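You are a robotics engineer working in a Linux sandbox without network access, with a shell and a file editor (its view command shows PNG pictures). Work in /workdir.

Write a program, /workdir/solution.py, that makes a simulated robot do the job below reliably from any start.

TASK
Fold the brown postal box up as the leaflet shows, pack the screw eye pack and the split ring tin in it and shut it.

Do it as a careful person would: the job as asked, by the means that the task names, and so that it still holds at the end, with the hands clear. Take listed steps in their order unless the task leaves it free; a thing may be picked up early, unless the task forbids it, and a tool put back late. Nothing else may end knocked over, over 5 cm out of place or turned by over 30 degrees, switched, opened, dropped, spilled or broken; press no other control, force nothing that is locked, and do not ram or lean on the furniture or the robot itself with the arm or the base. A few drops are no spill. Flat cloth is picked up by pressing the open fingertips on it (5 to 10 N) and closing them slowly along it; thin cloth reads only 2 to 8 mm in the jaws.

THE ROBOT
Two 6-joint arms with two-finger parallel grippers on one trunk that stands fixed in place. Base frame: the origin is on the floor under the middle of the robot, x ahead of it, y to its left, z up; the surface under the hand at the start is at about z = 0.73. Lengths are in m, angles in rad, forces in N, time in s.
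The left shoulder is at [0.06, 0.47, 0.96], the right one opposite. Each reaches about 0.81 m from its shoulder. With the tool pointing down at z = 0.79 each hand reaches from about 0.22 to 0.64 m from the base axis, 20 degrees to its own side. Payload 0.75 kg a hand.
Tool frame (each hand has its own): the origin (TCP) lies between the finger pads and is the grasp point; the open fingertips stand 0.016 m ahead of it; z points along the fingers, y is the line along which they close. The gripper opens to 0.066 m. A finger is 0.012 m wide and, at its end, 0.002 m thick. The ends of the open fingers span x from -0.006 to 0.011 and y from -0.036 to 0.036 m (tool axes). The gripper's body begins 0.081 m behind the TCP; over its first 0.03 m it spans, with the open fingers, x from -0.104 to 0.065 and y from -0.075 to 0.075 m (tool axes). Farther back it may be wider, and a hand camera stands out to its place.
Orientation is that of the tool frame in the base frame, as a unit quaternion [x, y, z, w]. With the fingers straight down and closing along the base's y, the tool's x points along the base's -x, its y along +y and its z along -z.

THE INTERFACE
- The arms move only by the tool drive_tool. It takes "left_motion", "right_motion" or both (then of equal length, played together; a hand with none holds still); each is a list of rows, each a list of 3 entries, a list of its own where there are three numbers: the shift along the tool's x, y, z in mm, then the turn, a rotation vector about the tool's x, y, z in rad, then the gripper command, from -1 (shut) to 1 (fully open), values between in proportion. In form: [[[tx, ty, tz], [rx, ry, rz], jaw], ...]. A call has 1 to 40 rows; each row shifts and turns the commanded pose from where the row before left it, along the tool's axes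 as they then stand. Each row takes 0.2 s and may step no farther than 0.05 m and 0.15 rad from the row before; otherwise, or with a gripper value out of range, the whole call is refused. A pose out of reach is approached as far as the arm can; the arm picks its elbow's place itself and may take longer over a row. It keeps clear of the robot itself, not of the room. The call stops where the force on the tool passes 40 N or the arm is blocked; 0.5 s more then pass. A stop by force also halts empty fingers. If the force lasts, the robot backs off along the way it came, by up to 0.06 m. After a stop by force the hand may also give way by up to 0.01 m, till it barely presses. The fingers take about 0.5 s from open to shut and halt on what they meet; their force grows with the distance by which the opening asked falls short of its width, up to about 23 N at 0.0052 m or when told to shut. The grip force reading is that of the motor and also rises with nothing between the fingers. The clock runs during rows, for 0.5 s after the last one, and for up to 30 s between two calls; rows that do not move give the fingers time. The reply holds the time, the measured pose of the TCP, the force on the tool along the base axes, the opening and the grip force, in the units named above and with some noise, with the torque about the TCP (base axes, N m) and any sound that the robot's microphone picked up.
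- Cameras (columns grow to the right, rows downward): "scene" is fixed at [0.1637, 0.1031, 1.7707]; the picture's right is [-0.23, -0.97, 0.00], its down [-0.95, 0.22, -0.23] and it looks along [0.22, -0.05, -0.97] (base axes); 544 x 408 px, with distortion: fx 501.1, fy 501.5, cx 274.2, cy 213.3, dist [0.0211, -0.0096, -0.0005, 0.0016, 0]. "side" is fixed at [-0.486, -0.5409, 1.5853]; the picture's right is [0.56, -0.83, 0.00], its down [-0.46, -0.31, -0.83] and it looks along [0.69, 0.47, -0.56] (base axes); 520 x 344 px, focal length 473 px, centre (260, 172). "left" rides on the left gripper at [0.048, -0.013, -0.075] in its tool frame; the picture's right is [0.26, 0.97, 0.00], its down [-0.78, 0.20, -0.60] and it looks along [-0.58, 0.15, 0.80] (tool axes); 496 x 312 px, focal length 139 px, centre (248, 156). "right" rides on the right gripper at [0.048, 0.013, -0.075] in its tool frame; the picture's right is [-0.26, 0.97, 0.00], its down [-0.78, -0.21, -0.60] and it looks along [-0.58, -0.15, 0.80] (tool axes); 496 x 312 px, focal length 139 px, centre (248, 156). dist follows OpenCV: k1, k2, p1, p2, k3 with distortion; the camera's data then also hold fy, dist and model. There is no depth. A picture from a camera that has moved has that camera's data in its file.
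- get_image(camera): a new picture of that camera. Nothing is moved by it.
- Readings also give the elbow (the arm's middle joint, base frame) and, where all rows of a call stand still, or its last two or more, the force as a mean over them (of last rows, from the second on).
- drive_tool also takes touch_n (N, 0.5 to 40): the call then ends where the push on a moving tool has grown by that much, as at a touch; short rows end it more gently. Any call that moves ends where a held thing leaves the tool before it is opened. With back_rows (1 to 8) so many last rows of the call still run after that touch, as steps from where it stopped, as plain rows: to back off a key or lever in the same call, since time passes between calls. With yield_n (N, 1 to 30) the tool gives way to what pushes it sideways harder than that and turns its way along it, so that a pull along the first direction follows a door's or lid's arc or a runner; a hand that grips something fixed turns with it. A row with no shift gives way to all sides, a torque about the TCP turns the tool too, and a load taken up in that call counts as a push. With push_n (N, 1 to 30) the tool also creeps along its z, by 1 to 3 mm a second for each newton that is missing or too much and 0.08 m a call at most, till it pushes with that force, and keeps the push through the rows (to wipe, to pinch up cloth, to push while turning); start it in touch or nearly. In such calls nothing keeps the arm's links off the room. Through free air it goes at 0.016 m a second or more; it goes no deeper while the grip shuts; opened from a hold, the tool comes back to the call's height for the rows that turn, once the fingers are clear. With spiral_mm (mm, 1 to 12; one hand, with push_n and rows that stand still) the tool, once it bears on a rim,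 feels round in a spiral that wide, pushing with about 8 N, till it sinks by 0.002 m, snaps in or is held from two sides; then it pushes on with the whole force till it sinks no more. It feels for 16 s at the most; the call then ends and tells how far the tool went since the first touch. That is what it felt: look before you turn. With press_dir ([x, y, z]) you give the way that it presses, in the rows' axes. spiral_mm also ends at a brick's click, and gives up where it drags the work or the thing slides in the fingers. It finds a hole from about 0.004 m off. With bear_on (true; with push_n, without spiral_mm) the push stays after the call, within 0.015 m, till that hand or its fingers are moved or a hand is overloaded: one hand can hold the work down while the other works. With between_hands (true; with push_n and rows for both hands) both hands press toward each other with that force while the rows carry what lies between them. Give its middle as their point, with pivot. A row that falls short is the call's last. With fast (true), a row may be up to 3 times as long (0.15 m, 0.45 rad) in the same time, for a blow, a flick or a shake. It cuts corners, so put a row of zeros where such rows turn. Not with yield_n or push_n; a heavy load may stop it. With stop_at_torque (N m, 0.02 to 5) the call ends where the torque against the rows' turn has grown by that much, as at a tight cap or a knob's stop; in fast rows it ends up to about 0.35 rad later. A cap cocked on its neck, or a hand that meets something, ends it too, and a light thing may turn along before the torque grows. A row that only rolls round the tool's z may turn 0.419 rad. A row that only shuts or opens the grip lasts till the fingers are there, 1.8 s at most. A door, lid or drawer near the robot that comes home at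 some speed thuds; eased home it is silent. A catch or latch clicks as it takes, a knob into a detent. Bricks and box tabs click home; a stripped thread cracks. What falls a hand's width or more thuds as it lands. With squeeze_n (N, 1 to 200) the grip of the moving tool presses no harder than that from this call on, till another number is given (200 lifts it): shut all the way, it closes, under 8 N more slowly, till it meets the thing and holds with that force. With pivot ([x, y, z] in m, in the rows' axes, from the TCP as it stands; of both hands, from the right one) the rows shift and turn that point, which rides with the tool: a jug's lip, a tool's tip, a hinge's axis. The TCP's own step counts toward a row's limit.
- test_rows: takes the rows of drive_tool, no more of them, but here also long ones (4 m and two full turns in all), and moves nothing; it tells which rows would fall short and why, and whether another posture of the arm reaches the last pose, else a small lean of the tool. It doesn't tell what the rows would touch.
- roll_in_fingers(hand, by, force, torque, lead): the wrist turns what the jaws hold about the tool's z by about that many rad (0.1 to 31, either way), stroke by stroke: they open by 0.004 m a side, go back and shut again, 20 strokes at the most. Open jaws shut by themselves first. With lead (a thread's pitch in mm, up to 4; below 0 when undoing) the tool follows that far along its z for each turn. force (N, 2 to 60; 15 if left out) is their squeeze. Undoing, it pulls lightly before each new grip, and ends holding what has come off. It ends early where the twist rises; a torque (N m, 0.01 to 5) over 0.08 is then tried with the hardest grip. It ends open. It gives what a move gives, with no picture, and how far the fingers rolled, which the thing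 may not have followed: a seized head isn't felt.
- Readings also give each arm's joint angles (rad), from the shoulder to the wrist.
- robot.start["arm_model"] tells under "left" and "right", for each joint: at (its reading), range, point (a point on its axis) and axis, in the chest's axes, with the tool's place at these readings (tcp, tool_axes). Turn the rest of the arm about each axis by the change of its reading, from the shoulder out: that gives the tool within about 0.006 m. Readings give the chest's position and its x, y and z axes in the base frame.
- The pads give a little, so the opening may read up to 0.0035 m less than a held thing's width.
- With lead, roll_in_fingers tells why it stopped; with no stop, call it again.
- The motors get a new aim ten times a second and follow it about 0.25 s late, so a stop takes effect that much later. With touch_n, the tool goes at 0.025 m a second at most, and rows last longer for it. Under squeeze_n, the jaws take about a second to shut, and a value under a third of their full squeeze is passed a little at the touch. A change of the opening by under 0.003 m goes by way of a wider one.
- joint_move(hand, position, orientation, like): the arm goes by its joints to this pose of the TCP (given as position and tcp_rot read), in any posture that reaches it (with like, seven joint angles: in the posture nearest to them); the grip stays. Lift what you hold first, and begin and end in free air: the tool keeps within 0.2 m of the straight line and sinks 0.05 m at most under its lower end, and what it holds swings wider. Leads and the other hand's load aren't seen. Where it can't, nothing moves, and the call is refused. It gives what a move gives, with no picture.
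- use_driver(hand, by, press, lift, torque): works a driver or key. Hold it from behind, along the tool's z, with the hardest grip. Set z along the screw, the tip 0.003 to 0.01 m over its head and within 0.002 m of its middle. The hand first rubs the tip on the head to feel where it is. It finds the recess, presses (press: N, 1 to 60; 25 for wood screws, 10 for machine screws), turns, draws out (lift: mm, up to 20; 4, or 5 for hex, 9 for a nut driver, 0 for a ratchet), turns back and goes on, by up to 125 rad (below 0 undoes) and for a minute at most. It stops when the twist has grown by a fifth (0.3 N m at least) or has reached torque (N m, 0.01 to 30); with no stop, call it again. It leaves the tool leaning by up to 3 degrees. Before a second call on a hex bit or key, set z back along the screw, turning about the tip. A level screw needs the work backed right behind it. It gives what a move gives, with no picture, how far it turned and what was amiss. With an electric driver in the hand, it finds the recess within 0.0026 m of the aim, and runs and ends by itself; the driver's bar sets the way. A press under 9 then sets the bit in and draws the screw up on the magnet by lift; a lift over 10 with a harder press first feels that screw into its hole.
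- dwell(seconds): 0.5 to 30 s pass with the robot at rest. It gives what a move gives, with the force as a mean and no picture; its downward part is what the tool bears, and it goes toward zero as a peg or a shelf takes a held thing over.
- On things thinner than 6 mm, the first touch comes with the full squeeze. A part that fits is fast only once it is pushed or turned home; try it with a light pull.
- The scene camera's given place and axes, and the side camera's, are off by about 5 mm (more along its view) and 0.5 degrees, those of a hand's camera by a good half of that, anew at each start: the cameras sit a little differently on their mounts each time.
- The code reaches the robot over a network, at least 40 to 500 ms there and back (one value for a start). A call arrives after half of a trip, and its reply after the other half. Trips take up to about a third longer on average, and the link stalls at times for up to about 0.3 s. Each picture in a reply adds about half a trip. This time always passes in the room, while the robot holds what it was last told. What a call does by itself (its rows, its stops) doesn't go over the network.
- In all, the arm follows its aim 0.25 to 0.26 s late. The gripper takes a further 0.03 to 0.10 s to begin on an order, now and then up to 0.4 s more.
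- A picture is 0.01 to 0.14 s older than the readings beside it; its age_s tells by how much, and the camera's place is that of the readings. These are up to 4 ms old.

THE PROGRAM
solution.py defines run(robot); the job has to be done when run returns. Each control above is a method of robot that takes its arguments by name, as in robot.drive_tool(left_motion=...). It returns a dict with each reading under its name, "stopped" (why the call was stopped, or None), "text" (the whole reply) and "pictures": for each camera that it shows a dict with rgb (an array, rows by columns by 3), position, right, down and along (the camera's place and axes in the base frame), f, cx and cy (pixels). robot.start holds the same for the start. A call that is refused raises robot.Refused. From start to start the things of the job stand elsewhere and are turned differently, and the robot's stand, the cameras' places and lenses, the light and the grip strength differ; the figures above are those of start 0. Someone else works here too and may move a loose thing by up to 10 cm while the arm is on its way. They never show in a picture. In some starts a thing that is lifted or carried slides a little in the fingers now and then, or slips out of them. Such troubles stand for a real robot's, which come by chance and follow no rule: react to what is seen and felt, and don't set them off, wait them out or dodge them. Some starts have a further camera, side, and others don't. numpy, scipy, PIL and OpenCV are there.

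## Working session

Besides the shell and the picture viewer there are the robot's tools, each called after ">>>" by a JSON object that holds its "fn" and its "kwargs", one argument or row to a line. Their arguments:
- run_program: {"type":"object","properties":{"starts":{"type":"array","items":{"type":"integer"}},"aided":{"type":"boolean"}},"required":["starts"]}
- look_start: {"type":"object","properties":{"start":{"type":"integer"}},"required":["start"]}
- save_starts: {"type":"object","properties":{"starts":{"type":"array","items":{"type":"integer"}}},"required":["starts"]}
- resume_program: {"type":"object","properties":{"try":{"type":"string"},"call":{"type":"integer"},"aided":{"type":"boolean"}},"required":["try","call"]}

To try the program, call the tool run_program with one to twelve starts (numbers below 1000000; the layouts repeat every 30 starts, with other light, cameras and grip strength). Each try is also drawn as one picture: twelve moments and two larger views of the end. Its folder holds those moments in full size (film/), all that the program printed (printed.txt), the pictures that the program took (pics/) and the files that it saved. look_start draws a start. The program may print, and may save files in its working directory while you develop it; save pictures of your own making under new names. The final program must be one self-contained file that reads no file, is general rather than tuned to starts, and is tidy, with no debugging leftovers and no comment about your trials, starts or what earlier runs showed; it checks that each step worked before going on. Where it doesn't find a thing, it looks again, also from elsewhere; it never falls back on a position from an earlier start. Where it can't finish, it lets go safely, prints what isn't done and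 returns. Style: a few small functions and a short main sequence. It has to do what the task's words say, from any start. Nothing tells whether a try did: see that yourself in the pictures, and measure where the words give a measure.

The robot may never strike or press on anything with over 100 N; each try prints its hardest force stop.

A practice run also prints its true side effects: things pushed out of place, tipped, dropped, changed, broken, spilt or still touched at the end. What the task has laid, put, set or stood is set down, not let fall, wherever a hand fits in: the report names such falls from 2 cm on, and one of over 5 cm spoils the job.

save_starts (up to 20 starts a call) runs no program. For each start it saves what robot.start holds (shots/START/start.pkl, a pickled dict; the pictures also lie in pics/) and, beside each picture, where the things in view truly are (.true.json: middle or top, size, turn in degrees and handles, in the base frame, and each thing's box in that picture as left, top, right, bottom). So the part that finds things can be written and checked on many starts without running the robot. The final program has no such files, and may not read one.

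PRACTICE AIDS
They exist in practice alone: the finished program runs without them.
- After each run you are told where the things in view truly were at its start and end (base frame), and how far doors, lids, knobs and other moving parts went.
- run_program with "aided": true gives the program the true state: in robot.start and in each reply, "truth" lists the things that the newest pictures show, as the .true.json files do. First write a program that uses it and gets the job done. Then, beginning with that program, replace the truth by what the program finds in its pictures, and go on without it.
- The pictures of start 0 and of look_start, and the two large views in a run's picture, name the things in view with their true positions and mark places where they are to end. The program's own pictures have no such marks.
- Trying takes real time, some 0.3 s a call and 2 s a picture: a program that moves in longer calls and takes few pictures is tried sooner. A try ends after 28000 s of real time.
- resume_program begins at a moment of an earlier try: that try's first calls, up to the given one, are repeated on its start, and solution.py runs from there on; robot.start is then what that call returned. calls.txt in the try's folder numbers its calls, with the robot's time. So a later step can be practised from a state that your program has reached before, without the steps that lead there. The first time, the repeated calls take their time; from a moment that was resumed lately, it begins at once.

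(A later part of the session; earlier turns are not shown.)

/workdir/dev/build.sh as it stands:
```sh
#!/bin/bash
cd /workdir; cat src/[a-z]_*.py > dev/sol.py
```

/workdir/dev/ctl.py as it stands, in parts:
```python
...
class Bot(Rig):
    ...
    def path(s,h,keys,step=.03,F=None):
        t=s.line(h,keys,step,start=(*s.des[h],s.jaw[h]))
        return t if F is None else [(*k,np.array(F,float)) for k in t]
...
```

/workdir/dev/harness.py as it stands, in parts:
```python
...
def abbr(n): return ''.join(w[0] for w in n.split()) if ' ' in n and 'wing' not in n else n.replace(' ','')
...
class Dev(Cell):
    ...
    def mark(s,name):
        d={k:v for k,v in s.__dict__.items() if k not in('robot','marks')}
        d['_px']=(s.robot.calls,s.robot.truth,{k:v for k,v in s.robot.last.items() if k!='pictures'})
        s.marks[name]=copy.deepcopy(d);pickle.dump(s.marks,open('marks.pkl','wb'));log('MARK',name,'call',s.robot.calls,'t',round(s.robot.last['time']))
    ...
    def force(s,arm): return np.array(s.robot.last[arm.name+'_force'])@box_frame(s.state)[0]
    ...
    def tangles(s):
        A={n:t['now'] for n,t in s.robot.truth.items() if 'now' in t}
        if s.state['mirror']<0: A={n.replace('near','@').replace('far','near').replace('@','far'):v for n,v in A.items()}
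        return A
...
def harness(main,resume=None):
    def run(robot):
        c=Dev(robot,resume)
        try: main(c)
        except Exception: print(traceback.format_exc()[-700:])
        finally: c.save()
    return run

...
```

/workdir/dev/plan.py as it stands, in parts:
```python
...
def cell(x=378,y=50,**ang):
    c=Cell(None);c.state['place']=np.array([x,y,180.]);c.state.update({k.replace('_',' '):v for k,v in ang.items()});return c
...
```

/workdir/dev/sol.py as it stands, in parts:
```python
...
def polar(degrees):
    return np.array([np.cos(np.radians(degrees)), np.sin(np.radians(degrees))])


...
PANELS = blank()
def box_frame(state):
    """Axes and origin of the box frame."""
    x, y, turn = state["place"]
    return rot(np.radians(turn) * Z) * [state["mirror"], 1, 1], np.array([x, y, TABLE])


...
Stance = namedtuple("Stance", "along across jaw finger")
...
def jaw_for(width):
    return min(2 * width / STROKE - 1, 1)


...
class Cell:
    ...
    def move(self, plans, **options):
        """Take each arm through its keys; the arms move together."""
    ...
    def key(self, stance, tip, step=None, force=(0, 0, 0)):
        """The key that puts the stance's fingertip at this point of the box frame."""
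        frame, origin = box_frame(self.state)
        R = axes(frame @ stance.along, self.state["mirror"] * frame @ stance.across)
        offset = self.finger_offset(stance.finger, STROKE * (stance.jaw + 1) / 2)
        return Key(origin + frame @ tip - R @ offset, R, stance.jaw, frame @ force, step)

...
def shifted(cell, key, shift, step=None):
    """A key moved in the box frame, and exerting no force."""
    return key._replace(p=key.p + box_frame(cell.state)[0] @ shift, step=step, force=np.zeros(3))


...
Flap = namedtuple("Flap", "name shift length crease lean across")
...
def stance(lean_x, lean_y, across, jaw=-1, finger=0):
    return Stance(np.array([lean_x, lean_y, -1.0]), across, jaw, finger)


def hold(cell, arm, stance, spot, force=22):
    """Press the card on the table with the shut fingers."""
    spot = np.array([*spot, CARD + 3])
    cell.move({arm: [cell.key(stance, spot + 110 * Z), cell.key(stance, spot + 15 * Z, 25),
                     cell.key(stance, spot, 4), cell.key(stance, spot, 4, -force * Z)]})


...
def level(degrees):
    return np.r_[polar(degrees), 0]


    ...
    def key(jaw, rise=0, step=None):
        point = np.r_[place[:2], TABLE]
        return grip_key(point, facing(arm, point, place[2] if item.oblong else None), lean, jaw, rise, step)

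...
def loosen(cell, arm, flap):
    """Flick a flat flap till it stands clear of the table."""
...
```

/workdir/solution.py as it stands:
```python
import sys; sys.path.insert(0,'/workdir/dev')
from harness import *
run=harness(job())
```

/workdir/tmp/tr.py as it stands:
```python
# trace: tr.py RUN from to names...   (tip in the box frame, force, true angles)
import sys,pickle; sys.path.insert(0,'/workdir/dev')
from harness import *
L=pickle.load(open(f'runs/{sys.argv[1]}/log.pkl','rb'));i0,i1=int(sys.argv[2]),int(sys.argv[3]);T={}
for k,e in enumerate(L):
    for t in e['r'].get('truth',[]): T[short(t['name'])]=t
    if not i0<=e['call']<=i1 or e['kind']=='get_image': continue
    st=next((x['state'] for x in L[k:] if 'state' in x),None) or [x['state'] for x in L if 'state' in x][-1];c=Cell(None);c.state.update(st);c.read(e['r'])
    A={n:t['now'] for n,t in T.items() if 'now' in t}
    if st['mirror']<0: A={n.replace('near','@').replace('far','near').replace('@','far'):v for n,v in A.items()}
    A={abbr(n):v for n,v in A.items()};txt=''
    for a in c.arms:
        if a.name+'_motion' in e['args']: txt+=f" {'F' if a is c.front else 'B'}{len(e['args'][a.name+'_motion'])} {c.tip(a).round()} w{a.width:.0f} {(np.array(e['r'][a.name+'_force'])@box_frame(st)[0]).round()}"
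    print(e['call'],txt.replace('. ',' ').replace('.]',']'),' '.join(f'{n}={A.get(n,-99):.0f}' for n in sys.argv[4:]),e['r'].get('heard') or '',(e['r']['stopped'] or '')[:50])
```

```bash
cd /workdir && for s in "21 200 262" "0 222 262" "14 215 250" "17 210 240"; do set -- $s; echo == $1; python3 tmp/tr.py 048_start$1 $2 $3 fw wt iw ns fs nfe ffe; done; tail -n 25 runs/048_start*/log.txt
```

```text
== 21
203  B35 [-1 25  6] w0 [ 3  4 23] fw=0 wt=-0 iw=0 ns=91 fs=92 nfe=87 ffe=86  
204  F13 [   1 -164    8] w66 [-1  2  5] fw=0 wt=-0 iw=0 ns=91 fs=92 nfe=87 ffe=86  
205  F11 [   0 -156    6] w66 [  5 -16   8] fw=0 wt=-0 iw=0 ns=91 fs=92 nfe=87 ffe=86  
206  F10 [  1 -86 161] w66 [ 0 -1 -5] fw=1 wt=-1 iw=-1 ns=91 fs=92 nfe=87 ffe=86  
209  F11 [  -1 -166    7] w66 [ 0 -1  3] fw=1 wt=-1 iw=-1 ns=91 fs=92 nfe=87 ffe=86  
210  F11 [   1 -156    6] w66 [  4 -16   7] fw=0 wt=-1 iw=-0 ns=91 fs=92 nfe=87 ffe=86  
211  F10 [ -1 -86 161] w66 [-1  1 -5] fw=1 wt=-1 iw=-1 ns=91 fs=92 nfe=87 ffe=86  
214  F11 [  -0 -167    6] w66 [ 0 -1  3] fw=1 wt=-1 iw=-1 ns=91 fs=92 nfe=87 ffe=86  
215  F11 [   1 -156    6] w66 [  3 -17   6] fw=1 wt=-1 iw=-1 ns=91 fs=92 nfe=87 ffe=86  
216  F10 [  1 -85 162] w66 [-0 -0 -6] fw=1 wt=-1 iw=-1 ns=91 fs=92 nfe=87 ffe=86  
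219  F11 [  -0 -165    7] w66 [0 0 3] fw=1 wt=-1 iw=-1 ns=91 fs=92 nfe=87 ffe=86  
220  F10 [   2 -156    6] w66 [  6 -17   7] fw=1 wt=-1 iw=-1 ns=91 fs=92 nfe=87 ffe=86  
221  F10 [ -0 -85 161] w66 [ 0  2 -5] fw=1 wt=-1 iw=-1 ns=91 fs=92 nfe=87 ffe=86  
224  F11 [   3 -167    6] w66 [ 6 -4  5] fw=1 wt=-1 iw=-1 ns=91 fs=92 nfe=87 ffe=86  
225  F11 [   1 -156    6] w66 [  6 -16   8] fw=1 wt=-1 iw=-1 ns=91 fs=92 nfe=87 ffe=86  
226  F10 [  1 -83 160] w66 [-1  1 -5] fw=1 wt=-1 iw=-1 ns=91 fs=92 nfe=87 ffe=86  
229  B11 [  1  23 129] w0 [ 1  0 -6] fw=1 wt=-1 iw=-1 ns=91 fs=92 nfe=87 ffe=86  
230  B22 [ 65 334 183] w66 [-7 -4 -2] fw=1 wt=-1 iw=-1 ns=91 fs=92 nfe=87 ffe=86  
231  F7 [  75 -297  182] w66 [-6  4 -0] fw=1 wt=-1 iw=-1 ns=91 fs=92 nfe=87 ffe=86  
235  B35 [-3 26  6] w0 [ 2  1 21] fw=1 wt=-1 iw=-1 ns=91 fs=92 nfe=87 ffe=86  
236  F13 [   0 -163    7] w66 [-1  1  4] fw=1 wt=-1 iw=-1 ns=91 fs=92 nfe=87 ffe=86  
237  F11 [   1 -155    6] w66 [  6 -17   8] fw=1 wt=-1 iw=-1 ns=91 fs=92 nfe=87 ffe=86  
238  F10 [ -0 -84 159] w66 [ 1  0 -5] fw=1 wt=-0 iw=-0 ns=91 fs=92 nfe=87 ffe=86  
241  F11 [  -1 -166    7] w66 [ 1 -1  3] fw=1 wt=-0 iw=-0 ns=91 fs=92 nfe=87 ffe=86  
242  F10 [   2 -156    6] w66 [  4 -16   8] fw=1 wt=-0 iw=-0 ns=91 fs=92 nfe=87 ffe=86  
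243  F10 [  0 -85 161] w66 [ 0  0 -6] fw=22 wt=6 iw=0 ns=90 fs=89 nfe=87 ffe=86  
246  F13 [  -0 -187   35] w0 [ 6 -1  4] fw=22 wt=6 iw=0 ns=90 fs=89 nfe=87 ffe=86  
247  F30 [  1 -50  62] w45 [ 2 -2  0] fw=71 wt=89 iw=19 ns=90 fs=90 nfe=91 ffe=90  stopped in row 28 (left hand): the force on the to
248  F7 [ -1 -46 135] w53 [ 0  2 -6] fw=44 wt=47 iw=8 ns=90 fs=90 nfe=87 ffe=87  
249  B11 [ -6  16 172] w0 [-2 -3 -5] fw=44 wt=47 iw=8 ns=90 fs=90 nfe=87 ffe=87  
250  B22 [ 62 328 199] w66 [-7 -5  1] fw=44 wt=47 iw=8 ns=90 fs=90 nfe=87 ffe=87  
251  F8 [  71 -297  190] w66 [-6  3  2] fw=44 wt=47 iw=8 ns=90 fs=90 nfe=87 ffe=87  
255  B35 [-8 26 13] w0 [-3  0  4] fw=44 wt=47 iw=8 ns=90 fs=90 nfe=87 ffe=87  
256  F9 [  -5 -149   88] w0 [-2  1  4] fw=44 wt=47 iw=8 ns=90 fs=90 nfe=87 ffe=87  
257  F30 [ -3 -63  15] w11 [-9 10 -4] fw=40 wt=46 iw=8 ns=90 fs=90 nfe=87 ffe=86  
258  F4 [ -2 -65  13] w0 [ 0 -0  4] fw=37 wt=48 iw=8 ns=90 fs=90 nfe=87 ffe=86  
259  F5 [ -1 -65  14] w26 [ 5 -6  1] fw=35 wt=46 iw=8 ns=90 fs=90 nfe=87 ffe=86  
260  F7 [ -3 -62 136] w34 [ 1 -0 -4] fw=35 wt=46 iw=8 ns=90 fs=90 nfe=87 ffe=86  
261  B11 [ -6  17 174] w0 [-0  0 -5] fw=35 wt=46 iw=8 ns=90 fs=90 nfe=87 ffe=86  
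262  B22 [ 60 333 201] w66 [-7 -4 -1] fw=35 wt=46 iw=8 ns=90 fs=90 nfe=87 ffe=86  
== 0
225  B35 [-1 23  5] w0 [ 3  2 22] fw=0 wt=-0 iw=0 ns=92 fs=89 nfe=87 ffe=87  
226  F13 [   3 -161    7] w66 [ 0 -1  3] fw=0 wt=-0 iw=0 ns=92 fs=89 nfe=87 ffe=87  
227  F10 [   2 -156    5] w66 [  2 -14   4] fw=-0 wt=-0 iw=0 ns=92 fs=89 nfe=87 ffe=87  
228  F10 [  2 -83 160] w66 [ 1  1 -6] fw=1 wt=-0 iw=-0 ns=92 fs=89 nfe=87 ffe=87  
231  F11 [  -1 -162    9] w66 [-3  2  3] fw=1 wt=-0 iw=-0 ns=92 fs=89 nfe=87 ffe=87  
232  F11 [   3 -157    4] w66 [  4 -16   5] fw=0 wt=-0 iw=-0 ns=92 fs=89 nfe=87 ffe=87  
233  F10 [  0 -82 161] w66 [ 1  0 -5] fw=1 wt=-0 iw=-0 ns=92 fs=89 nfe=87 ffe=87  
236  F11 [  -0 -162    9] w66 [-0  1  3] fw=1 wt=-0 iw=-0 ns=92 fs=89 nfe=87 ffe=87  
237  F10 [   4 -157    4] w66 [  7 -17   6] fw=1 wt=-0 iw=-0 ns=92 fs=89 nfe=87 ffe=87  
238  F10 [  1 -82 161] w66 [ 1 -1 -6] fw=21 wt=8 iw=1 ns=90 fs=89 nfe=87 ffe=87  
241  F13 [   0 -189   28] w0 [ 6 -3  5] fw=21 wt=8 iw=1 ns=90 fs=89 nfe=87 ffe=87  
242  F30 [  2 -46  62] w49 [ 3 -2  2] fw=69 wt=90 iw=14 ns=90 fs=89 nfe=88 ffe=88  stopped in row 27 (left hand): the force on the to
243  F7 [ -1 -43 134] w57 [ 1 -1 -6] fw=44 wt=49 iw=7 ns=90 fs=89 nfe=87 ffe=87  
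244  B11 [-10  13 175] w0 [-1 -2 -6] fw=44 wt=49 iw=7 ns=90 fs=89 nfe=87 ffe=87  
245  B22 [ 63 327 199] w66 [-7 -3  1] fw=44 wt=49 iw=7 ns=90 fs=89 nfe=87 ffe=87  
246  F8 [  66 -294  189] w66 [-7  5  1] fw=44 wt=49 iw=7 ns=90 fs=89 nfe=87 ffe=87  
250  B35 [-7 22 13] w0 [ 0 -0  3] fw=44 wt=49 iw=7 ns=90 fs=89 nfe=87 ffe=87  
251  F9 [  -6 -158   80] w0 [-3 -0  4] fw=44 wt=49 iw=7 ns=90 fs=89 nfe=87 ffe=87  
252  F30 [ -4 -61  14] w10 [-9 12 -6] fw=39 wt=50 iw=7 ns=90 fs=89 nfe=87 ffe=87  
253  F4 [ -4 -62  13] w0 [-0  1  4] fw=38 wt=51 iw=7 ns=90 fs=89 nfe=87 ffe=87  
254  F5 [ -2 -64  12] w26 [ 4 -5  0] fw=36 wt=49 iw=7 ns=90 fs=89 nfe=87 ffe=87  
255  F7 [ -3 -63 133] w34 [ 0 -1 -5] fw=35 wt=49 iw=7 ns=90 fs=89 nfe=87 ffe=87  
256  B11 [ -7  14 170] w0 [ 0 -1 -6] fw=35 wt=49 iw=7 ns=90 fs=89 nfe=87 ffe=87  
257  B22 [ 60 321 200] w66 [-6 -3 -1] fw=35 wt=49 iw=7 ns=90 fs=89 nfe=87 ffe=87  
258  F8 [  67 -300  188] w66 [-6  3  0] fw=35 wt=49 iw=7 ns=90 fs=89 nfe=87 ffe=87  
262  B35 [-8 23 13] w0 [-2  1  2] fw=35 wt=49 iw=7 ns=90 fs=89 nfe=87 ffe=87  
== 14
218  B35 [-1 25  5] w0 [ 2  3 24] fw=0 wt=-0 iw=0 ns=92 fs=89 nfe=87 ffe=87  
219  F13 [   1 -163    9] w66 [-2  1  5] fw=0 wt=-0 iw=0 ns=92 fs=89 nfe=87 ffe=87  
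220  F11 [   3 -156    6] w66 [  4 -16   6] fw=-0 wt=-0 iw=0 ns=92 fs=89 nfe=87 ffe=87  
221  F10 [  3 -84 161] w66 [ 0  1 -6] fw=1 wt=-0 iw=0 ns=92 fs=89 nfe=87 ffe=87  
224  F11 [  -1 -167    9] w66 [0 0 4] fw=1 wt=-0 iw=0 ns=92 fs=89 nfe=87 ffe=87  
225  F11 [   3 -156    6] w66 [  8 -20   5] fw=1 wt=-0 iw=0 ns=92 fs=89 nfe=87 ffe=87  
226  F10 [  2 -84 163] w66 [-0  1 -5] fw=20 wt=8 iw=1 ns=91 fs=89 nfe=87 ffe=87  
229  F13 [  -0 -190   29] w0 [ 6 -2  5] fw=20 wt=8 iw=1 ns=91 fs=89 nfe=87 ffe=87  
230  F30 [  0 -59  19] w19 [-4  6  8] fw=89 wt=83 iw=84 ns=91 fs=90 nfe=90 ffe=90  
231  F4 [  0 -59  19] w19 [ 4 -3 21] fw=89 wt=82 iw=85 ns=91 fs=90 nfe=90 ffe=90  
232  F5 [  3 -60   8] w27 [ 5 -4  2] fw=89 wt=83 iw=84 ns=91 fs=90 nfe=90 ffe=90  
233  F7 [  1 -65 127] w35 [ 0  1 -4] fw=50 wt=46 iw=47 ns=91 fs=89 nfe=88 ffe=88  
234  B11 [  0  22 128] w0 [ 1  2 -6] fw=50 wt=46 iw=47 ns=90 fs=89 nfe=88 ffe=88  
235  B22 [ 64 336 183] w66 [-6 -6 -1] fw=50 wt=46 iw=47 ns=90 fs=89 nfe=88 ffe=88  
236  F7 [  75 -293  184] w66 [-4  3  1] fw=50 wt=46 iw=47 ns=90 fs=89 nfe=88 ffe=88  
240  B35 [-2 25  5] w0 [-3  1 25] fw=50 wt=46 iw=47 ns=90 fs=89 nfe=88 ffe=88  
241  F9 [   2 -153   80] w0 [-2 -1  4] fw=50 wt=46 iw=47 ns=90 fs=89 nfe=88 ffe=88  
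242  F30 [  2 -67  53] w44 [-1  1  1] fw=35 wt=71 iw=51 ns=91 fs=90 nfe=87 ffe=87  stopped in row 27 (right hand): the force on the t
243  F7 [ -1 -65 133] w52 [-1 -0 -5] fw=38 wt=46 iw=47 ns=91 fs=89 nfe=87 ffe=88  
244  B11 [-10  18 171] w0 [ 2  0 -6] fw=38 wt=46 iw=47 ns=91 fs=89 nfe=87 ffe=88  
245  B22 [ 62 333 197] w66 [-6 -3  1] fw=38 wt=46 iw=47 ns=91 fs=89 nfe=87 ffe=88  
246  F8 [  73 -288  184] w66 [-6  5  0] fw=38 wt=46 iw=47 ns=91 fs=89 nfe=87 ffe=88  
250  B9 [-14 185  43] w0 [-1  0  2] F9 [ -11 -149   22] w0 [-2  1  4] fw=38 wt=46 iw=47 ns=91 fs=89 nfe=87 ffe=88  
== 17
213  B35 [-1 26  4] w0 [-3 -1 23] fw=0 wt=-0 iw=0 ns=92 fs=89 nfe=88 ffe=86  
214  F13 [  -1 -163    6] w66 [-1  1  3] fw=0 wt=-0 iw=0 ns=92 fs=89 nfe=88 ffe=86  
215  F10 [   0 -158    5] w66 [  9 -20   9] fw=0 wt=-0 iw=0 ns=92 fs=89 nfe=88 ffe=86  
216  F10 [  1 -85 159] w66 [-1  1 -6] fw=20 wt=8 iw=1 ns=92 fs=89 nfe=88 ffe=86  
219  F13 [  -2 -189   27] w0 [ 6 -1  5] fw=20 wt=8 iw=1 ns=92 fs=88 nfe=88 ffe=86  
220  F30 [ -2 -61  35] w21 [ 7 -8  2] fw=80 wt=6 iw=-1 ns=92 fs=88 nfe=89 ffe=89  stopped in row 30 (left hand): the force on the to
221  F7 [ -6 -55 135] w29 [-2  3 -5] fw=43 wt=10 iw=1 ns=92 fs=88 nfe=88 ffe=87  
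222  B11 [ -8  15 175] w0 [-2 -4 -4] fw=43 wt=10 iw=1 ns=92 fs=88 nfe=88 ffe=87  
223  B22 [ 60 331 199] w66 [-6 -3 -0] fw=43 wt=10 iw=1 ns=92 fs=88 nfe=88 ffe=87  
224  F8 [  72 -291  188] w66 [-4  3  0] fw=43 wt=10 iw=1 ns=92 fs=88 nfe=88 ffe=87  
228  F10 [ -12 -129   23] w0 [-0  1  4] B10 [-11 185  40] w0 [-0 -1  3] fw=13 wt=8 iw=0 ns=92 fs=88 nfe=88 ffe=86  
229  F8 [  -1 -148    5] w0 [-7  7 -6] B8 [-10 170  26] w0 [7 7 2] fw=1 wt=5 iw=-1 ns=92 fs=88 nfe=88 ffe=86  
230  F6 [  -3 -146  102] w0 [-0 -0 -4] B6 [ -6 178 120] w0 [-0 -0 -5] fw=15 wt=6 iw=-1 ns=92 fs=88 nfe=88 ffe=86  
231  F4 [  -3 -147  134] w0 [ 1  2 -6] fw=15 wt=6 iw=-1 ns=92 fs=88 nfe=88 ffe=86  
232  B4 [ -6 179 151] w0 [ 0 -1 -5] fw=15 wt=6 iw=-1 ns=92 fs=88 nfe=88 ffe=86  
233  B5 [ 59 330 198] w66 [-6 -3  1] fw=15 wt=6 iw=-1 ns=92 fs=88 nfe=88 ffe=86  
234  F5 [  66 -294  188] w66 [-5  2  1] fw=15 wt=6 iw=-1 ns=92 fs=88 nfe=88 ffe=86  
238  F10 [   1 -147   21] w0 [-1  1  4] B10 [-29 168  43] w0 [-2 -0  3] fw=12 wt=6 iw=-1 ns=92 fs=88 nfe=88 ffe=86  
239  F8 [  -4 -144    7] w0 [ 7 -6  3] B8 [ -5 177  23] w0 [-8 -7 -5] fw=2 wt=5 iw=-1 ns=92 fs=88 nfe=88 ffe=86  
240  F6 [  -4 -144  101] w0 [ 0  0 -5] B6 [ -8 178 121] w0 [ 0 -0 -5] fw=14 wt=6 iw=-1 ns=92 fs=88 nfe=88 ffe=86  
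==> runs/048_start0/log.txt <==
  look 119 [422.   1. 173.] off [ 1.2 -3.6  0.4] ns=7/7
  look 124 [424.   1. 171.] off [ 1.9 -3.8  0.6] ns=26/24
  look 138 [425.  -0. 172.] off [ 1.3 -4.1  0.3] ns=91/84 nfe=-35 nbe=-35
MARK 5 call 138 t 280
[5] fold in the back ears
  look 148 [397.  18. 178.] off [ 0.9 -5.1  0.5] 
  look 158 [385.  22. 180.] off [ 1.  -4.8  0.4] 
  look 190 [385.  22. 180.] off [ 1.2 -4.   0.4] ns=82 nbe=88/87 fs=80 fbe=86/87
MARK 6 call 190 t 397
[6] fold in the front ears
  look 224 [383.  21. 180.] off [ 0.4 -4.7  0.2] ns=92 nfe=87/87 fs=89 ffe=87/87
MARK 7 call 224 t 495
[7] roll the front wall over
  look 230 [384.  20. 180.] off [ 0.6 -5.   0.4] fw=1/0
  look 235 [383.  19. 180.] off [ 0.5 -4.8  0.4] fw=1/1
  look 240 [383.  19. 180.] off [ 0.4 -4.9  0.3] fw=21/24 wt=8
  ! 242 stopped in row 27 (left hand): the force on the tool passed its limit at 41 N (the readings are from after the stop); the commanded pose is now the measured one []
  look 249 [385.  13. 179.] off [ 0.8 -4.4  0.5] fw=44/48 wt=49/4 iw=7/51
  TROUBLE stopped in row 27 (left hand): the force on the tool passed its limit at 41 N (the readings are from after the stop); the commanded pose is now the measured one
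[7] roll the front wall over
  look 261 [384.  17. 180.] off [ 1.1 -4.2  0.5] fw=35/39 wt=49/-3 iw=7/57
  TROUBLE the front wall stands at 39 degrees
[7] roll the front wall over
  look 273 [384.  22. 180.] off [ 1.1 -4.4  0.3] fw=33/36 wt=48/-2 iw=7/57
  TROUBLE the front wall stands at 36 degrees

==> runs/048_start14/log.txt <==
MARK 5 call 131 t 293
[5] fold in the back ears
  look 141 [399. -17. 363.] off [5.2 0.9 0.2] 
  look 151 [387. -22. 361.] off [4.8 1.2 0.3] 
  look 183 [386. -23. 361.] off [3.8 0.9 0.4] ns=82 nbe=88/87 fs=81 fbe=87/87
MARK 6 call 183 t 421
[6] fold in the front ears
  look 217 [386. -23. 361.] off [4.4 0.4 0.4] ns=92 nfe=87/87 fs=89 ffe=87/87
MARK 7 call 217 t 526
[7] roll the front wall over
  look 223 [386. -22. 361.] off [3.6 0.3 0.3] fw=1/1
  look 228 [386. -22. 361.] off [ 3.5 -0.4  0.3] fw=20/24 wt=8
  look 239 [386. -22. 361.] off [3.8 0.5 0.4] fw=50/54 wt=46/-3 iw=47/95
  TROUBLE the front wall stands at 54 degrees
[7] roll the front wall over
  ! 242 stopped in row 27 (right hand): the force on the tool passed its limit at 42 N (the readings are from after the stop); the commanded pose is now the measured one []
  look 249 [390.  -8. 361.] off [ 4.5  0.1 -0.2] fw=38/41 wt=46/-2 iw=47/95
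  TROUBLE stopped in row 27 (right hand): the force on the tool passed its limit at 42 N (the readings are from after the stop); the commanded pose is now the measured one
[7] roll the front wall over
  look 259 [390.  -8. 361.] off [ 4.8  0.1 -0.1] 
  look 269 [390.  -8. 361.] off [ 4.7  0.2 -0.2] 
  look 279 [389.  -8. 361.] off [ 4.5  0.4 -0.1] 
  look 289 [389.  -8. 361.] off [ 4.5  0.3 -0.1] 
  look 292 [389.  -8. 361.] off [ 4.5  0.3 -0.1] fw=38/40 wt=46/-3 iw=47/95
  TROUBLE the box does not slide into place

==> runs/048_start17/log.txt <==
  look 106 [419.   1. 176.] off [ 7.  -4.7  1.4] 
  look 112 [423.  -1. 174.] off [ 7.9 -4.4  1.5] ns=27/23
  look 126 [422.  -2. 175.] off [ 7.  -4.3  1.1] ns=91/84 nfe=-36 nbe=-36
MARK 5 call 126 t 270
[5] fold in the back ears
  look 136 [395.  17. 179.] off [ 6.6 -4.3  1.1] 
  look 146 [385.  21. 180.] off [ 6.2 -4.3  1.4] 
  look 178 [384.  21. 180.] off [ 5.3 -4.4  1.2] ns=80 nbe=87/87 fs=83 fbe=86/87
MARK 6 call 178 t 392
[6] fold in the front ears
  look 212 [386.  20. 179.] off [ 7.  -4.3  1. ] ns=92 nfe=88/87 fs=89 ffe=86/87
MARK 7 call 212 t 494
[7] roll the front wall over
  look 218 [386.  19. 179.] off [ 6.7 -4.7  0.8] fw=20/24 wt=8
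  ! 220 stopped in row 30 (left hand): the force on the tool passed its limit at 47 N (the readings are from after the stop); the commanded pose is now the measured one []
  look 227 [387.   9. 178.] off [ 7.4 -4.2  1.6] fw=43/42 wt=10/3 iw=1/10
  TROUBLE stopped in row 30 (left hand): the force on the tool passed its limit at 47 N (the readings are from after the stop); the commanded pose is now the measured one
[7] roll the front wall over
  look 237 [389.  26. 184.] off [ 7.  -4.5  1.3] fw=15 wt=6
  look 247 [390.  24. 183.] off [ 7.4 -5.3  1. ] 
  look 259 [390.  24. 183.] off [ 7.4 -5.2  1.1] fw=14/14 wt=6/-3 iw=-1/8
  TROUBLE the front wall stands at 14 degrees
[7] roll the front wall over
  look 271 [404. -45. 181.] off [ 5.5 -4.9  0.8] fw=29/30 wt=18/2 iw=2/19 ns=85 fs=79
  TROUBLE the front wall stands at 30 degrees

==> runs/048_start21/log.txt <==
[5] fold in the back ears
  look 126 [397.  18. 178.] off [-4.6 -5.6  1.1] 
  look 136 [386.  20. 179.] off [-5.  -5.8  1.1] 
  look 168 [386.  19. 179.] off [-4.4 -5.9  1.2] ns=82 nbe=90/87 fs=82 fbe=86/87
MARK 6 call 168 t 328
[6] fold in the front ears
  look 202 [387.  20. 179.] off [-4.2 -5.5  0.4] ns=91 nfe=87/87 fs=92 ffe=86/87
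MARK 7 call 202 t 423
[7] roll the front wall over
  look 208 [386.  19. 179.] off [-3.9 -6.   0.4] fw=1/0
  look 213 [386.  19. 179.] off [-3.9 -6.5  1.3] fw=1/-1
  look 218 [386.  19. 179.] off [-4.2 -5.3  1.3] fw=1/-0
  look 223 [386.  18. 179.] off [-3.7 -6.4  1.3] fw=1/0
  look 228 [385.  17. 179.] off [-4.5 -5.9  1. ] fw=1/-0
  look 234 [385.  17. 179.] off [-5.  -5.9  1.2] fw=1/3 wt=-1/-2 iw=-1/-4
  TROUBLE the front wall does not come off the table
[7] roll the front wall over
  look 240 [385.  16. 179.] off [-4.8 -6.4  1.1] fw=1/3
  look 245 [385.  16. 179.] off [-4.4 -6.4  1.1] fw=22/27 wt=6 fs=89
  ! 247 stopped in row 28 (left hand): the force on the tool passed its limit at 42 N (the readings are from after the stop); the commanded pose is now the measured one []
  look 254 [385.  20. 179.] off [-4.7 -4.6  1.1] fw=44/54 wt=47/-7 iw=8/57
  TROUBLE stopped in row 28 (left hand): the force on the tool passed its limit at 42 N (the readings are from after the stop); the commanded pose is now the measured one
[7] roll the front wall over
  look 266 [385.  25. 179.] off [-3.9 -5.4  1. ] fw=35/36 wt=46/-1 iw=8/57
  TROUBLE the front wall stands at 36 degrees
```

```bash
cd /workdir && grep -hE "look.* (ns|fs|fw)=[0-9]+/" runs/047*/log.txt runs/048*/log.txt | sed -E 's/\[[^]]*\]//g' | awk '{printf "%s:%s; ", $2,$4} END{print ""}'; sed -n 1,200p dev/dry.py; cat tmp/pic.py
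```

```text
86:fs=11/14; 98:fs=87/88; 114:ns=1/-1; 120:ns=22/20; 132:ns=92/83; 213:fw=1/46; 226:fw=0/4; 233:fw=1/12; 246:fw=0/3; 253:fw=21/51; 266:fw=8/10; 78:fs=12/11; 90:fs=88/89; 106:ns=13/14; 118:ns=91/114; 131:ns=85/74; 144:ns=92/74; 69:fs=11/13; 81:fs=86/86; 97:ns=9/9; 109:ns=91/89; 190:fw=1/1; 196:fw=23/26; 208:fw=50/47; 235:fw=43/36; 89:fs=11/10; 103:fs=88/90; 119:ns=7/7; 124:ns=26/24; 138:ns=91/84; 230:fw=1/0; 235:fw=1/1; 240:fw=21/24; 249:fw=44/48; 261:fw=35/39; 273:fw=33/36; 82:fs=8/11; 96:fs=88/90; 112:ns=6/7; 117:ns=26/24; 131:ns=92/90; 223:fw=1/1; 228:fw=20/24; 239:fw=50/54; 249:fw=38/41; 292:fw=38/40; 82:fs=13/13; 96:fs=88/90; 112:ns=27/23; 126:ns=91/84; 218:fw=20/24; 227:fw=43/42; 259:fw=14/14; 271:fw=29/30; 72:fs=12/14; 86:fs=90/90; 102:ns=9/10; 116:ns=90/90; 208:fw=1/0; 213:fw=1/-1; 218:fw=1/-0; 223:fw=1/0; 228:fw=1/-0; 234:fw=1/3; 240:fw=1/3; 245:fw=22/27; 254:fw=44/54; 266:fw=35/36; 
# kinematics-only stand-in for the robot: catches unreachable poses, typos and clashes before a real try
import sys,os; sys.path.insert(0,'/workdir/dev'); os.system('/workdir/dev/build.sh')
import harness,pickle,json,traceback
from sol import *
from scipy.spatial import cKDTree
def boxpts(x0,x1,y0,y1,z0,z1,d=8):
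    g=np.stack(np.meshgrid(*[np.linspace(a,b,max(2,int((b-a)/d)+1)) for a,b in((x0,x1),(y0,y1),(z0,z1))]),-1).reshape(-1,3)
    return g[(np.isclose(g,[x0,y0,z0])|np.isclose(g,[x1,y1,z1])).any(1)]
BODY=np.vstack([boxpts(-22,22,-80,80,-108,-75),boxpts(25,65,-25,25,-100,-72),boxpts(-105,-60,-22,22,-127,-85),boxpts(-60,30,-30,30,-200,-108)])
def fingers(w):
    P=[]
    for z,x0,x1,t in [(z,*[np.interp(z,[-75,-50,-35,16],v) for v in([-25,-25,-19,-2],[28,28,19,8],[24,24,21,2])]) for z in np.arange(-74,17,5.)]:
        for s in(1,-1): P+=[[x,s*(w/2+y),z] for x,y in[(x,0) for x in np.linspace(x0,x1,5)]+[(x,t) for x in np.linspace(x0*.5,x1,4)]]
    return np.array(P)
def surface(state):
    out={}
    for n,(R,t) in panel_poses(state).items():
        r=PANELS[n].rim;c=r.mean(0);out[n]=np.vstack([c+(r-c)*k+[0,0,1.5] for k in np.arange(.1,1.01,.1)])@R.T+t
    return out
class Dry:
    Refused=RuntimeError
    def __init__(s,start):
        s.start=pickle.load(open(f'/workdir/shots/{start}/start.pkl','rb'));s.t=0;s.pics=s.start['pictures'];s.warn={};s.told=None
        tr=json.load(open(f'/workdir/shots/{start}/pics/000_scene.true.json'));s.tr=tr if isinstance(tr,list) else tr.get('things',tr)
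        b=[t for t in s.tr if t['name']=='brown postal box'][0];s.true=new_state();s.true['place']=np.r_[np.array(b['centre'][:2])*1000,b['yaw']];s.start['truth']=s.tr
    def attach(s,c):
        s.c=c;s.q={a.name:a.joints if a.joints is not None else np.delete(s.start[a.name+'_joint angles'],2) for a in c.arms}
        s.told={a.name:a.told for a in c.arms};s.j={a.name:a.aim.jaw if a.aim else 1 for a in c.arms};s.cal=c.arms[0].told is not None
    def reply(s):
        r=dict(stopped=None,text='',time=s.t,pictures={},heard='click')
        for h in SIDE:
            p,R=forward(SIDE[h],s.q[h]);r.update({h+'_position':p/1000,h+'_tcp_rot':Rotation.from_matrix(R).as_quat(),h+'_joint angles':np.insert(s.q[h],2,0),h+'_grip_width':.033*(s.j[h]+1),h+'_force':[0,0,0],h+'_grasp_force':0})
        return r
    def note(s,kind,v,lim):
        if v<lim:
            fr=[f for f in traceback.extract_stack() if f.name not in('move','call','drive_tool','note','check','<module>','run')]
            k=('/'.join(f'{f.name}:{f.lineno}' for f in fr[-2:]),kind);s.warn[k]=min(s.warn.get(k,1e9),v)
    def check(s,moving,surf):
        P={}
        for a in s.c.arms:
            h=a.name;p,R,pts,_=chain(a.side,s.q[h]+a.offsets());f=fingers(33*(s.j[h]+1));L=np.vstack([BODY,f]);W=L@R.T+p
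            arm=np.linspace(pts[2],pts[3],12);P[h]=(W,arm)
            if h not in moving: continue
            far=W[L[:,2]<-12]
            s.note(h+' table',far[:,2].min()-TABLE,6)
            s.note(h+' plate',np.maximum(W[:,0]-165,np.maximum(W[:,2]-835,800-W[:,2])).min(),24)
            s.note(h+' leaflet',(550+(W[:,2]-TABLE)*.6-W[:,0]).min(),0)
            s.note(h+' q5x100',100*abs(s.q[h][4]),22);s.note(h+' limit',100*min((s.q[h]-LIMITS[0]).min(),(LIMITS[1]-s.q[h]).min()),8)
            for n,t in surf.items(): s.note(h+' '+n,t.query(far,distance_upper_bound=10)[0].min(),4)
        (A,a),(B,b)=P.values();tb=cKDTree(B)
        s.note('hands',min(tb.query(A,distance_upper_bound=40)[0].min(),tb.query(a)[0].min()-35,cKDTree(A).query(b)[0].min()-35),18)
    def drive_tool(s,**k):
        M={h:k[h+'_motion'] for h in SIDE if h+'_motion' in k};n=len(next(iter(M.values())));assert all(len(m)==n for m in M.values()) and 1<=n<=40
        surf={n:cKDTree(p) for n,p in surface(s.c.state).items() if p[:,2].max()>TABLE+8}
        for i in range(n):
            for h,m in M.items():
                t,v,j=m[i];assert np.linalg.norm(t)<=50 and np.linalg.norm(v)<=.15 and abs(j)<=1,(t,v,j)
                p,R=s.told[h];s.told[h]=(p+R@t,R@rot(v));s.j[h]=j
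                try: q=inverse(SIDE[h],*s.told[h])
                except Failed: s.note(h+' UNREACHABLE',0,1);continue
                s.note(h+' jointjump',-100*abs(q-s.q[h]).max(),-35)
                s.q[h]=q+np.clip(s.q[h]-q,*friction_band(SIDE[h],q))
            s.check(M,surf)
        s.t+=.9+.2*n;return s.reply()
    def joint_move(s,hand,position,orientation,like=None):
        s.told[hand]=(1000*np.array(position),Rotation.from_quat(orientation).as_matrix());s.q[hand]=inverse(SIDE[hand],*s.told[hand]);s.t+=3;return s.reply()
    def dwell(s,seconds): s.t+=seconds;return s.reply()
    def get_image(s,camera):
        pic=dict(s.pics[camera]);pic.pop('dist',None);st=s.c.state if s.cal else s.true
        m=silhouette(make_view(camera,pic,s.q.get(camera)),st)[...,None];s.t+=.5
        pic['rgb']=cv2.GaussianBlur(m*np.float32([170,130,90])+(1-m)*np.float32([70,110,95]),(0,0),.8)
        return dict(pictures={camera:pic},text='')
if __name__=='__main__':
    d=Dry(int(sys.argv[1]) if len(sys.argv)>1 else 21);harness.Dev.dry=True
    import sol;sol.give=lambda *a:np.zeros(6)
    def mark(s,n): d.cal=True
    sol.holds=lambda *a:True
    where={t['name']:np.r_[np.array(t['centre'][:2])*1000,t['yaw']] for cam in('scene','left','right') for t in json.load(open(f'/workdir/shots/{sys.argv[1]}/pics/000_{cam}.true.json'))['things'] if 'yaw' in t and 'centre' in t}
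    sol.PACK=sol.PACK._replace(find=lambda v,s:(1,where['screw eye pack']));sol.TIN=sol.TIN._replace(find=lambda v,s:(1,where['split ring tin']))
    _carry=sol.carry
    def carry(c,item,place,goal,h,line=None): _carry(c,item,place,goal,h,line);where[item.name]=np.r_[goal[:2],line if line is not None else 0]
    sol.carry=carry
    harness.Dev.mark=mark;harness.Dev.save=lambda s:None
    os.makedirs('/tmp/dry',exist_ok=True);os.chdir('/tmp/dry')
    import runpy,io,contextlib
    b=io.StringIO();g=runpy.run_path('/workdir/solution.py')
    try:
        with contextlib.redirect_stdout(b): g['run'](d)
        print('dry ok',round(d.t),'s')
        if 'Failed' in b.getvalue() or 'TROUBLE' in b.getvalue() or 'Error' in b.getvalue() or len(sys.argv)>2: print(b.getvalue()[-1500:])
    except Exception: print(b.getvalue()[-400:]);print(traceback.format_exc()[-1100:])
    by={}
    for (w,k),v in d.warn.items(): by.setdefault(w,[]).append(f'{k} {v:.0f}')
    for w,v in by.items(): print(' ',w,'; '.join(v))
# montage of logged pictures by call number, with the believed outline: pic.py RUN calls...
import sys,pickle; sys.path.insert(0,'/workdir/dev')
from sol import *
from PIL import Image,ImageDraw
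L={e['call']:e for e in pickle.load(open(f'runs/{sys.argv[1]}/log.pkl','rb'))}
ims=[]
for a in sys.argv[2:]:
    e=L[int(a)];cam=e['args']['camera'];im=Image.fromarray(np.uint8(e['r']['pictures'][cam]['rgb']));ImageDraw.Draw(im).text((2,2),f'{a} {cam}',fill='yellow');ims.append(im)
cols=min(3,len(ims));M=Image.new('RGB',(544*cols,408*((len(ims)+cols-1)//cols)))
for k,i in enumerate(ims): M.paste(i,(k%cols*544,k//cols*408))
M.save('tmp/m.png')
```

```bash
cd /workdir && cp src/g_roll.py tmp/g_roll_old.py && cat > src/g_roll.py <<'EOF'
def up(angle):
    """The direction of a part of the front wall that is turned up this far from the table."""
    return polar(angle) @ [-Y, Z]


def roll_key(cell, wall, roll, force):
    """The inner finger on the inner wall, rolled this far, and the outer one behind the front wall."""
    foot, slope = PANELS["front wall"].hinge, wall + roll
    edge = foot + 59 * up(wall) + 6.5 * up(wall + min(roll, 85)) + 57.6 * up(slope)
    inner = edge - 21 * up(max(slope, 70)) - 2.5 * up(slope + 90)
    inner[2] = max(inner[2], 6)
    outer = foot + np.interp(roll, [90, 170], [43, 24]) * up(wall) - 2.5 * up(wall + 90)
    _, span, rise = inner - outer
    tilt = np.clip(np.degrees(np.arctan2(rise, span)) % 360, 0, np.interp(slope, [30, 90], [44, 53]))
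    width = min(np.hypot(span, rise) - 2, 60, max(inner[2] - 20, 0) / np.sin(np.radians(tilt + 1)))
    pose = Stance(-up(90 - tilt), -Y, jaw_for(width), -1)
    return cell.key(pose, inner, 30, force)


EOF
cat > tmp/rk.py <<'EOF'
import sys; sys.path.insert(0,'/workdir/dev')
import numpy as np
from sol import *
foot=PANELS['front wall'].hinge
for wall,roll in [(20,9),(35,13),(50,18),(65,24),(86,32),(88,44),(88,56),(87,68),(86,80),(86,92),(86,104),(86,116),(87,130),(88,145),(89,160),(90,170),(90,180),(45,55),(60,58),(50,93)]:
    slope=wall+roll
    edge = foot + 59 * up(wall) + 6.5 * up(wall + min(roll, 85)) + 57.6 * up(slope)
    inner = edge - 21 * up(max(slope, 70)) - 2.5 * up(slope + 90)
    outer = foot + np.interp(roll, [90, 150], [43, 29]) * up(wall) - 2.5 * up(wall + 90)
    _,span,rise=inner-outer
    print(wall,roll,inner[1:].round(),outer[1:].round(),round(np.degrees(np.arctan2(rise,span))),round(np.hypot(span,rise)))
EOF
dev/build.sh; python3 tmp/rk.py
```

```text
20 9 [-172.   31.] [-108.   14.] 165 66
35 13 [-152.   62.] [-103.   24.] 143 62
50 18 [-124.   85.] [-96.  33.] 118 59
65 24 [-95.  98.] [-87.  39.] 98 59
86 32 [-53. 100.] [-72.  44.] 71 59
88 44 [-42.  94.] [-70.  44.] 60 58
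88 56 [-35.  88.] [-70.  44.] 51 56
87 68 [-32.  81.] [-71.  44.] 43 54
86 80 [-29.  73.] [-72.  44.] 34 52
86 92 [-28.  65.] [-72.  44.] 26 49
86 104 [-28.  57.] [-72.  41.] 21 47
86 116 [-29.  50.] [-72.  38.] 16 44
87 130 [-32.  41.] [-71.  35.] 9 39
88 145 [-38.  34.] [-70.  32.] 4 32
89 160 [-46.  28.] [-70.  30.] -6 24
90 170 [-51.  25.] [-69.  30.] -16 18
90 180 [-58.  24.] [-69.  30.] -28 13
45 55 [-103.   86.] [-99.  30.] 95 56
60 58 [-78.  92.] [-90.  37.] 77 56
50 93 [-72.  75.] [-96.  32.] 61 49
```

```bash
cd /workdir && cat > src/g_roll.py <<'EOF'
def up(angle):
    """The direction of a part of the front wall that is turned up this far from the table."""
    return polar(angle) @ [-Y, Z]


def roll_key(cell, wall, roll, inward=0, down=0):
    """The inner finger on the inner wall, rolled this far, and the outer one behind the front wall."""
    foot, slope = PANELS["front wall"].hinge, wall + roll
    edge = foot + 59 * up(wall) + 6.5 * up(wall + min(roll, 85)) + 57.6 * up(slope)
    inner = np.maximum(edge - 21 * up(max(slope, 70)) - 2.5 * up(slope + 90), [-np.inf, -np.inf, 6])
    _, span, rise = inner - (foot + 43 * up(wall) - 2.5 * up(wall + 90))
    tilt = np.clip(np.degrees(np.arctan2(max(rise, 0), span)), 0, np.interp(slope, [30, 90], [44, 53]))
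    width = min(np.hypot(span, max(rise, 0)) - 2, 60, max(1.3 * (inner[2] - 20), 0) if slope < 90 else 60)
    pose = Stance(-up(90 - tilt), -Y, jaw_for(width), -1)
    return cell.key(pose, inner, 30, inward * Y - down * Z)


# The front wall's angle, the roll of the inner wall, and the push inward and downward.
ROLL = [(86, 32, 4, 2), (88, 44, 4, 4), (88, 56, 3, 5), (87, 68, 1, 6), (86, 80, 0, 6), (86, 92, 0, 6),
        (86, 104, 0, 6), (86, 116, 1, 6), (87, 128, 1, 5), (88, 140, 2, 4), (89, 152, 3, 2), (90, 164, 4, 0),
        (90, 172, 4, 0), (90, 180, 4, 0)]


def roll_keys(cell, wall, roll):
    rest = [point for point in ROLL if point[1] > roll + 5] or ROLL[-1:]
    return [roll_key(cell, *point) for point in [*np.linspace((wall, roll, 0, 0), rest[0], 9), *rest[1:]]]


EOF
cat > dev/rolltest.py <<'EOF'
from harness import *
def A(c,*names):
    a={abbr(n):v for n,v in c.tangles().items()};return ' '.join(f'{n}={a.get(n,-99):.0f}' for n in names)
def tr(c,tag,arm=None,names=('fw','wt','iw','ns','fs','nfe','ffe')):
    arm=arm or c.front;fr=box_frame(c.state)[0];e=(arm.pose()[0]-arm.aim.p)@fr
    print(tag,'e',e.round().astype(int),f'w{arm.width:.0f}/{33*(arm.aim.jaw+1):.0f}',c.force(arm).round().astype(int),A(c,*names),c.sounds)
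def prep(c,lean=-0.5):
    hold(c, c.back, stance(0, -1.05, level(120)), (0, 25), 24)
    loosen(c, c.front, Flap("front wall", 0, 123, 190, lean, -Y))
    c.mark('flicked')
def approach(c,keys):
    back=-25*keys[0].R[:,2]@box_frame(c.state)[0]
    c.move({c.front:[shifted(c,keys[0],back+70*Z),shifted(c,keys[0],back,20)]})
EOF
cat > solution.py <<'EOF'
import sys; sys.path.insert(0,'/workdir/dev')
from rolltest import *
def main(c):
    prep(c);F=c.front;e=c.state['front wall']
    keys=roll_keys(c,.85*e,.37*e);approach(c,keys)
    for i,j in((0,5),(5,9),(9,11),(11,13),(13,15),(15,18),(18,20),(20,22)):
        c.move({F:keys[i:j]});tr(c,j)
    with suppress(Stopped): c.move({F:[keys[-1]._replace(jaw=-1)]*4},squeeze_n=200)
    tr(c,'pinch');c.mark('pinch')
run=harness(main,('048_start0',7))
EOF
python3 dev/dry.py 0 v
```

```text
dry ok 38 s
5 e [0 0 0] w57/57 [0 0 0] fw=-0 wt=-0 iw=-0 ns=-0 fs=-0 nfe=-0 ffe=-0 clickclickclickclickclickclick
9 e [0 0 0] w57/57 [0 0 0] fw=-0 wt=-0 iw=-0 ns=-0 fs=-0 nfe=-0 ffe=-0 clickclickclickclickclickclickclick
11 e [0 0 0] w54/54 [0 0 0] fw=-0 wt=-0 iw=-0 ns=-0 fs=-0 nfe=-0 ffe=-0 clickclickclickclickclickclickclickclick
13 e [0 0 0] w50/50 [0 0 0] fw=-0 wt=-0 iw=-0 ns=-0 fs=-0 nfe=-0 ffe=-0 clickclickclickclickclickclickclickclickclick
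15 e [0 0 0] w44/44 [0 0 0] fw=-0 wt=-0 iw=-0 ns=-0 fs=-0 nfe=-0 ffe=-0 clickclickclickclickclickclickclickclickclickclick
18 e [0 0 0] w33/33 [0 0 0] fw=-0 wt=-0 iw=-0 ns=-0 fs=-0 nfe=-0 ffe=-0 clickclickclickclickclickclickclickclickclickclickclick
20 e [0 0 0] w19/19 [0 0 0] fw=-0 wt=-0 iw=-0 ns=-0 fs=-0 nfe=-0 ffe=-0 clickclickclickclickclickclickclickclickclickclickclickclick
22 e [0 0 0] w9/9 [0 0 0] fw=-0 wt=-0 iw=-0 ns=-0 fs=-0 nfe=-0 ffe=-0 clickclickclickclickclickclickclickclickclickclickclickclickclick
pinch e [0 0 0] w0/0 [0 0 0] fw=-0 wt=-0 iw=-0 ns=-0 fs=-0 nfe=-0 ffe=-0 clickclickclickclickclickclickclickclickclickclickclickclickclickclick
```

>>> {"fn": "resume_program", "kwargs": {
  "try": "048_start0",
  "call": 224,
  "aided": true
}}

```text
start 0: the program ran to its end; ended at 540 s after 19 calls; force stops 0; side effects: post box is still touched; post box front is still touched; post box inner is still touched; picture: runs/049_start0/film.png
truly, at the start (base frame, m): brown postal box middle [0.361, 0.002, 0.731], turned 156.0 degrees; screw eye pack middle [0.524, 0.358, 0.738], turned -108.0 degrees; brown postal box inside top [0.36, 0.0, 0.733], turned 156.0 degrees; split ring tin middle [0.426, -0.312, 0.738], turned 93.0 degrees; brown postal box wall top middle [0.414, 0.12, 0.731], turned to -0.0 degrees (shut 90.0, open 0.0); brown postal box inner wall middle [0.427, 0.149, 0.731], turned to -0.0 degrees (shut 90.0, open 0.0); brown postal box front wall middle [0.4, 0.09, 0.731], turned to -0.0 degrees (shut 90.0, open 0.0); brown postal box left lid wing middle [0.387, -0.219, 0.731], turned to 0.0 degrees (shut 90.0, open 0.0); brown postal box left back ear middle [0.438, -0.134, 0.731], turned to 0.0 degrees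 (shut 90.0, open 0.0); brown postal box right front ear middle [0.284, 0.138, 0.731], turned to -0.0 degrees (shut 90.0, open 0.0); brown postal box lid middle [0.284, -0.169, 0.731], turned to -0.0 degrees (shut 90.0, open 0.0); brown postal box back wall middle [0.321, -0.086, 0.731], turned to -0.0 degrees (shut 90.0, open 0.0); brown postal box lid flap middle [0.249, -0.248, 0.731], turned to -0.0 degrees (shut 90.0, open 0.0); brown postal box left front ear middle [0.514, 0.035, 0.731], turned to -0.0 degrees (shut 90.0, open 0.0); brown postal box right side middle [0.246, 0.053, 0.731], turned to -0.0 degrees (shut 90.0, open 0.0); brown postal box left side middle [0.476, -0.05, 0.731], turned to -0.0 degrees (shut 90.0, open 0.0)
truly, at the end (base frame, m): brown postal box middle [0.383, 0.018, 0.731], turned -180.0 degrees; screw eye pack middle [0.411, 0.486, 0.738], turned -178.0 degrees; brown postal box inside top [0.383, 0.017, 0.733], turned -180.0 degrees; split ring tin middle [0.422, -0.476, 0.738], turned 69.0 degrees; brown postal box wall top middle [0.382, 0.083, 0.79], turned to 93.5 degrees (shut 90.0, open 0.0); brown postal box inner wall middle [0.383, 0.062, 0.767], turned to 50.8 degrees (shut 90.0, open 0.0); brown postal box front wall middle [0.382, 0.086, 0.761], turned to 88.5 degrees (shut 90.0, open 0.0); brown postal box back wall middle [0.383, -0.078, 0.732], turned to 0.0 degrees (shut 90.0, open 0.0); brown postal box right front ear middle [0.315, 0.081, 0.761], turned to 89.5 degrees (shut 90.0, open 0.0); brown postal box left front ear middle [0.449, 0.082, 0.761], turned to 89.5 degrees (shut 90.0, open 0.0); brown postal box right back ear middle [0.316, -0.046, 0.761], turned to 87.9 degrees (shut 90.0, open 0.0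); brown postal box left back ear middle [0.45, -0.047, 0.761], turned to 86.0 degrees (shut 90.0, open 0.0); brown postal box right side middle [0.286, 0.018, 0.761], turned to 90.2 degrees (shut 90.0, open 0.0); brown postal box left side middle [0.479, 0.019, 0.761], turned to 90.1 degrees (shut 90.0, open 0.0); brown postal box lid middle [0.384, -0.169, 0.732], turned to -0.0 degrees (shut 90.0, open 0.0); brown postal box right lid wing middle [0.27, -0.173, 0.732], turned to 0.3 degrees (shut 90.0, open 0.0)
truly, parts that move: brown postal box wall top turns from 90 (shut) to 0 (open) degrees: -0 at the start, -0.2 to 96.8 on the way, 93.5 at the end; brown postal box inner wall turns from 90 (shut) to 0 (open) degrees: -0 at the start, -0.1 to 51.2 on the way, 50.8 at the end; brown postal box front wall turns from 90 (shut) to 0 (open) degrees: -0 at the start, -0 to 90.4 on the way, 88.5 at the end; brown postal box left lid wing turns from 90 (shut) to 0 (open) degrees: 0 at the start, 0 to 0.2 on the way, 0.1 at the end; brown postal box left back ear turns from 90 (shut) to 0 (open) degrees: 0 at the start, -40.6 to 154 on the way, 86 at the end; brown postal box right front ear turns from 90 (shut) to 0 (open) degrees: -0 at the start, -68.7 to 155.3 on the way, 89.5 at the end; brown postal box lid turns from 90 (shut) to 0 (open) degrees: -0 at the start, -0.3 to -0 on the way, -0 at the end; brown postal box back wall turns from 90 (shut) to 0 (open) degrees: -0 at the start, -0 to 0.2 on the way, 0 at the end
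5 e [ 2  1 -1] w57/57 [ 1 -4 -7] fw=56 wt=6 iw=4 ns=90 fs=89 nfe=88 ffe=87 
9 e [ 4  1 -2] w57/57 [ 6 -9  6] fw=90 wt=11 iw=8 ns=90 fs=88 nfe=90 ffe=90 
11 e [ 4  1 -2] w54/54 [ 8 -9  8] fw=90 wt=38 iw=13 ns=90 fs=88 nfe=90 ffe=90 
13 e [ 3  2 -2] w50/50 [ 5 -6  7] fw=90 wt=65 iw=12 ns=90 fs=88 nfe=90 ffe=90 
15 e [ 3  0 -3] w45/44 [ 7 -8  6] fw=89 wt=92 iw=11 ns=90 fs=89 nfe=90 ffe=90 
18 e [3 5 0] w33/33 [ 4 -4  6] fw=88 wt=97 iw=40 ns=90 fs=90 nfe=90 ffe=90 
Traceback (most recent call last):
  File "/workdir/dev/harness.py", line 69, in run
    try: main(c)
         ~~~~^^^
  File "solution.py", line 7, in main
    c.move({F:keys[i:j]});tr(c,j)
    ~~~~~~^^^^^^^^^^^^^^^
  File "/workdir/dev/sol.py", line 605, in move
    raise Stopped(reply["stopped"])
sol.Stopped: stopped in row 2 (left hand): the held thing left the tool; the commanded pose is now the measured one
```

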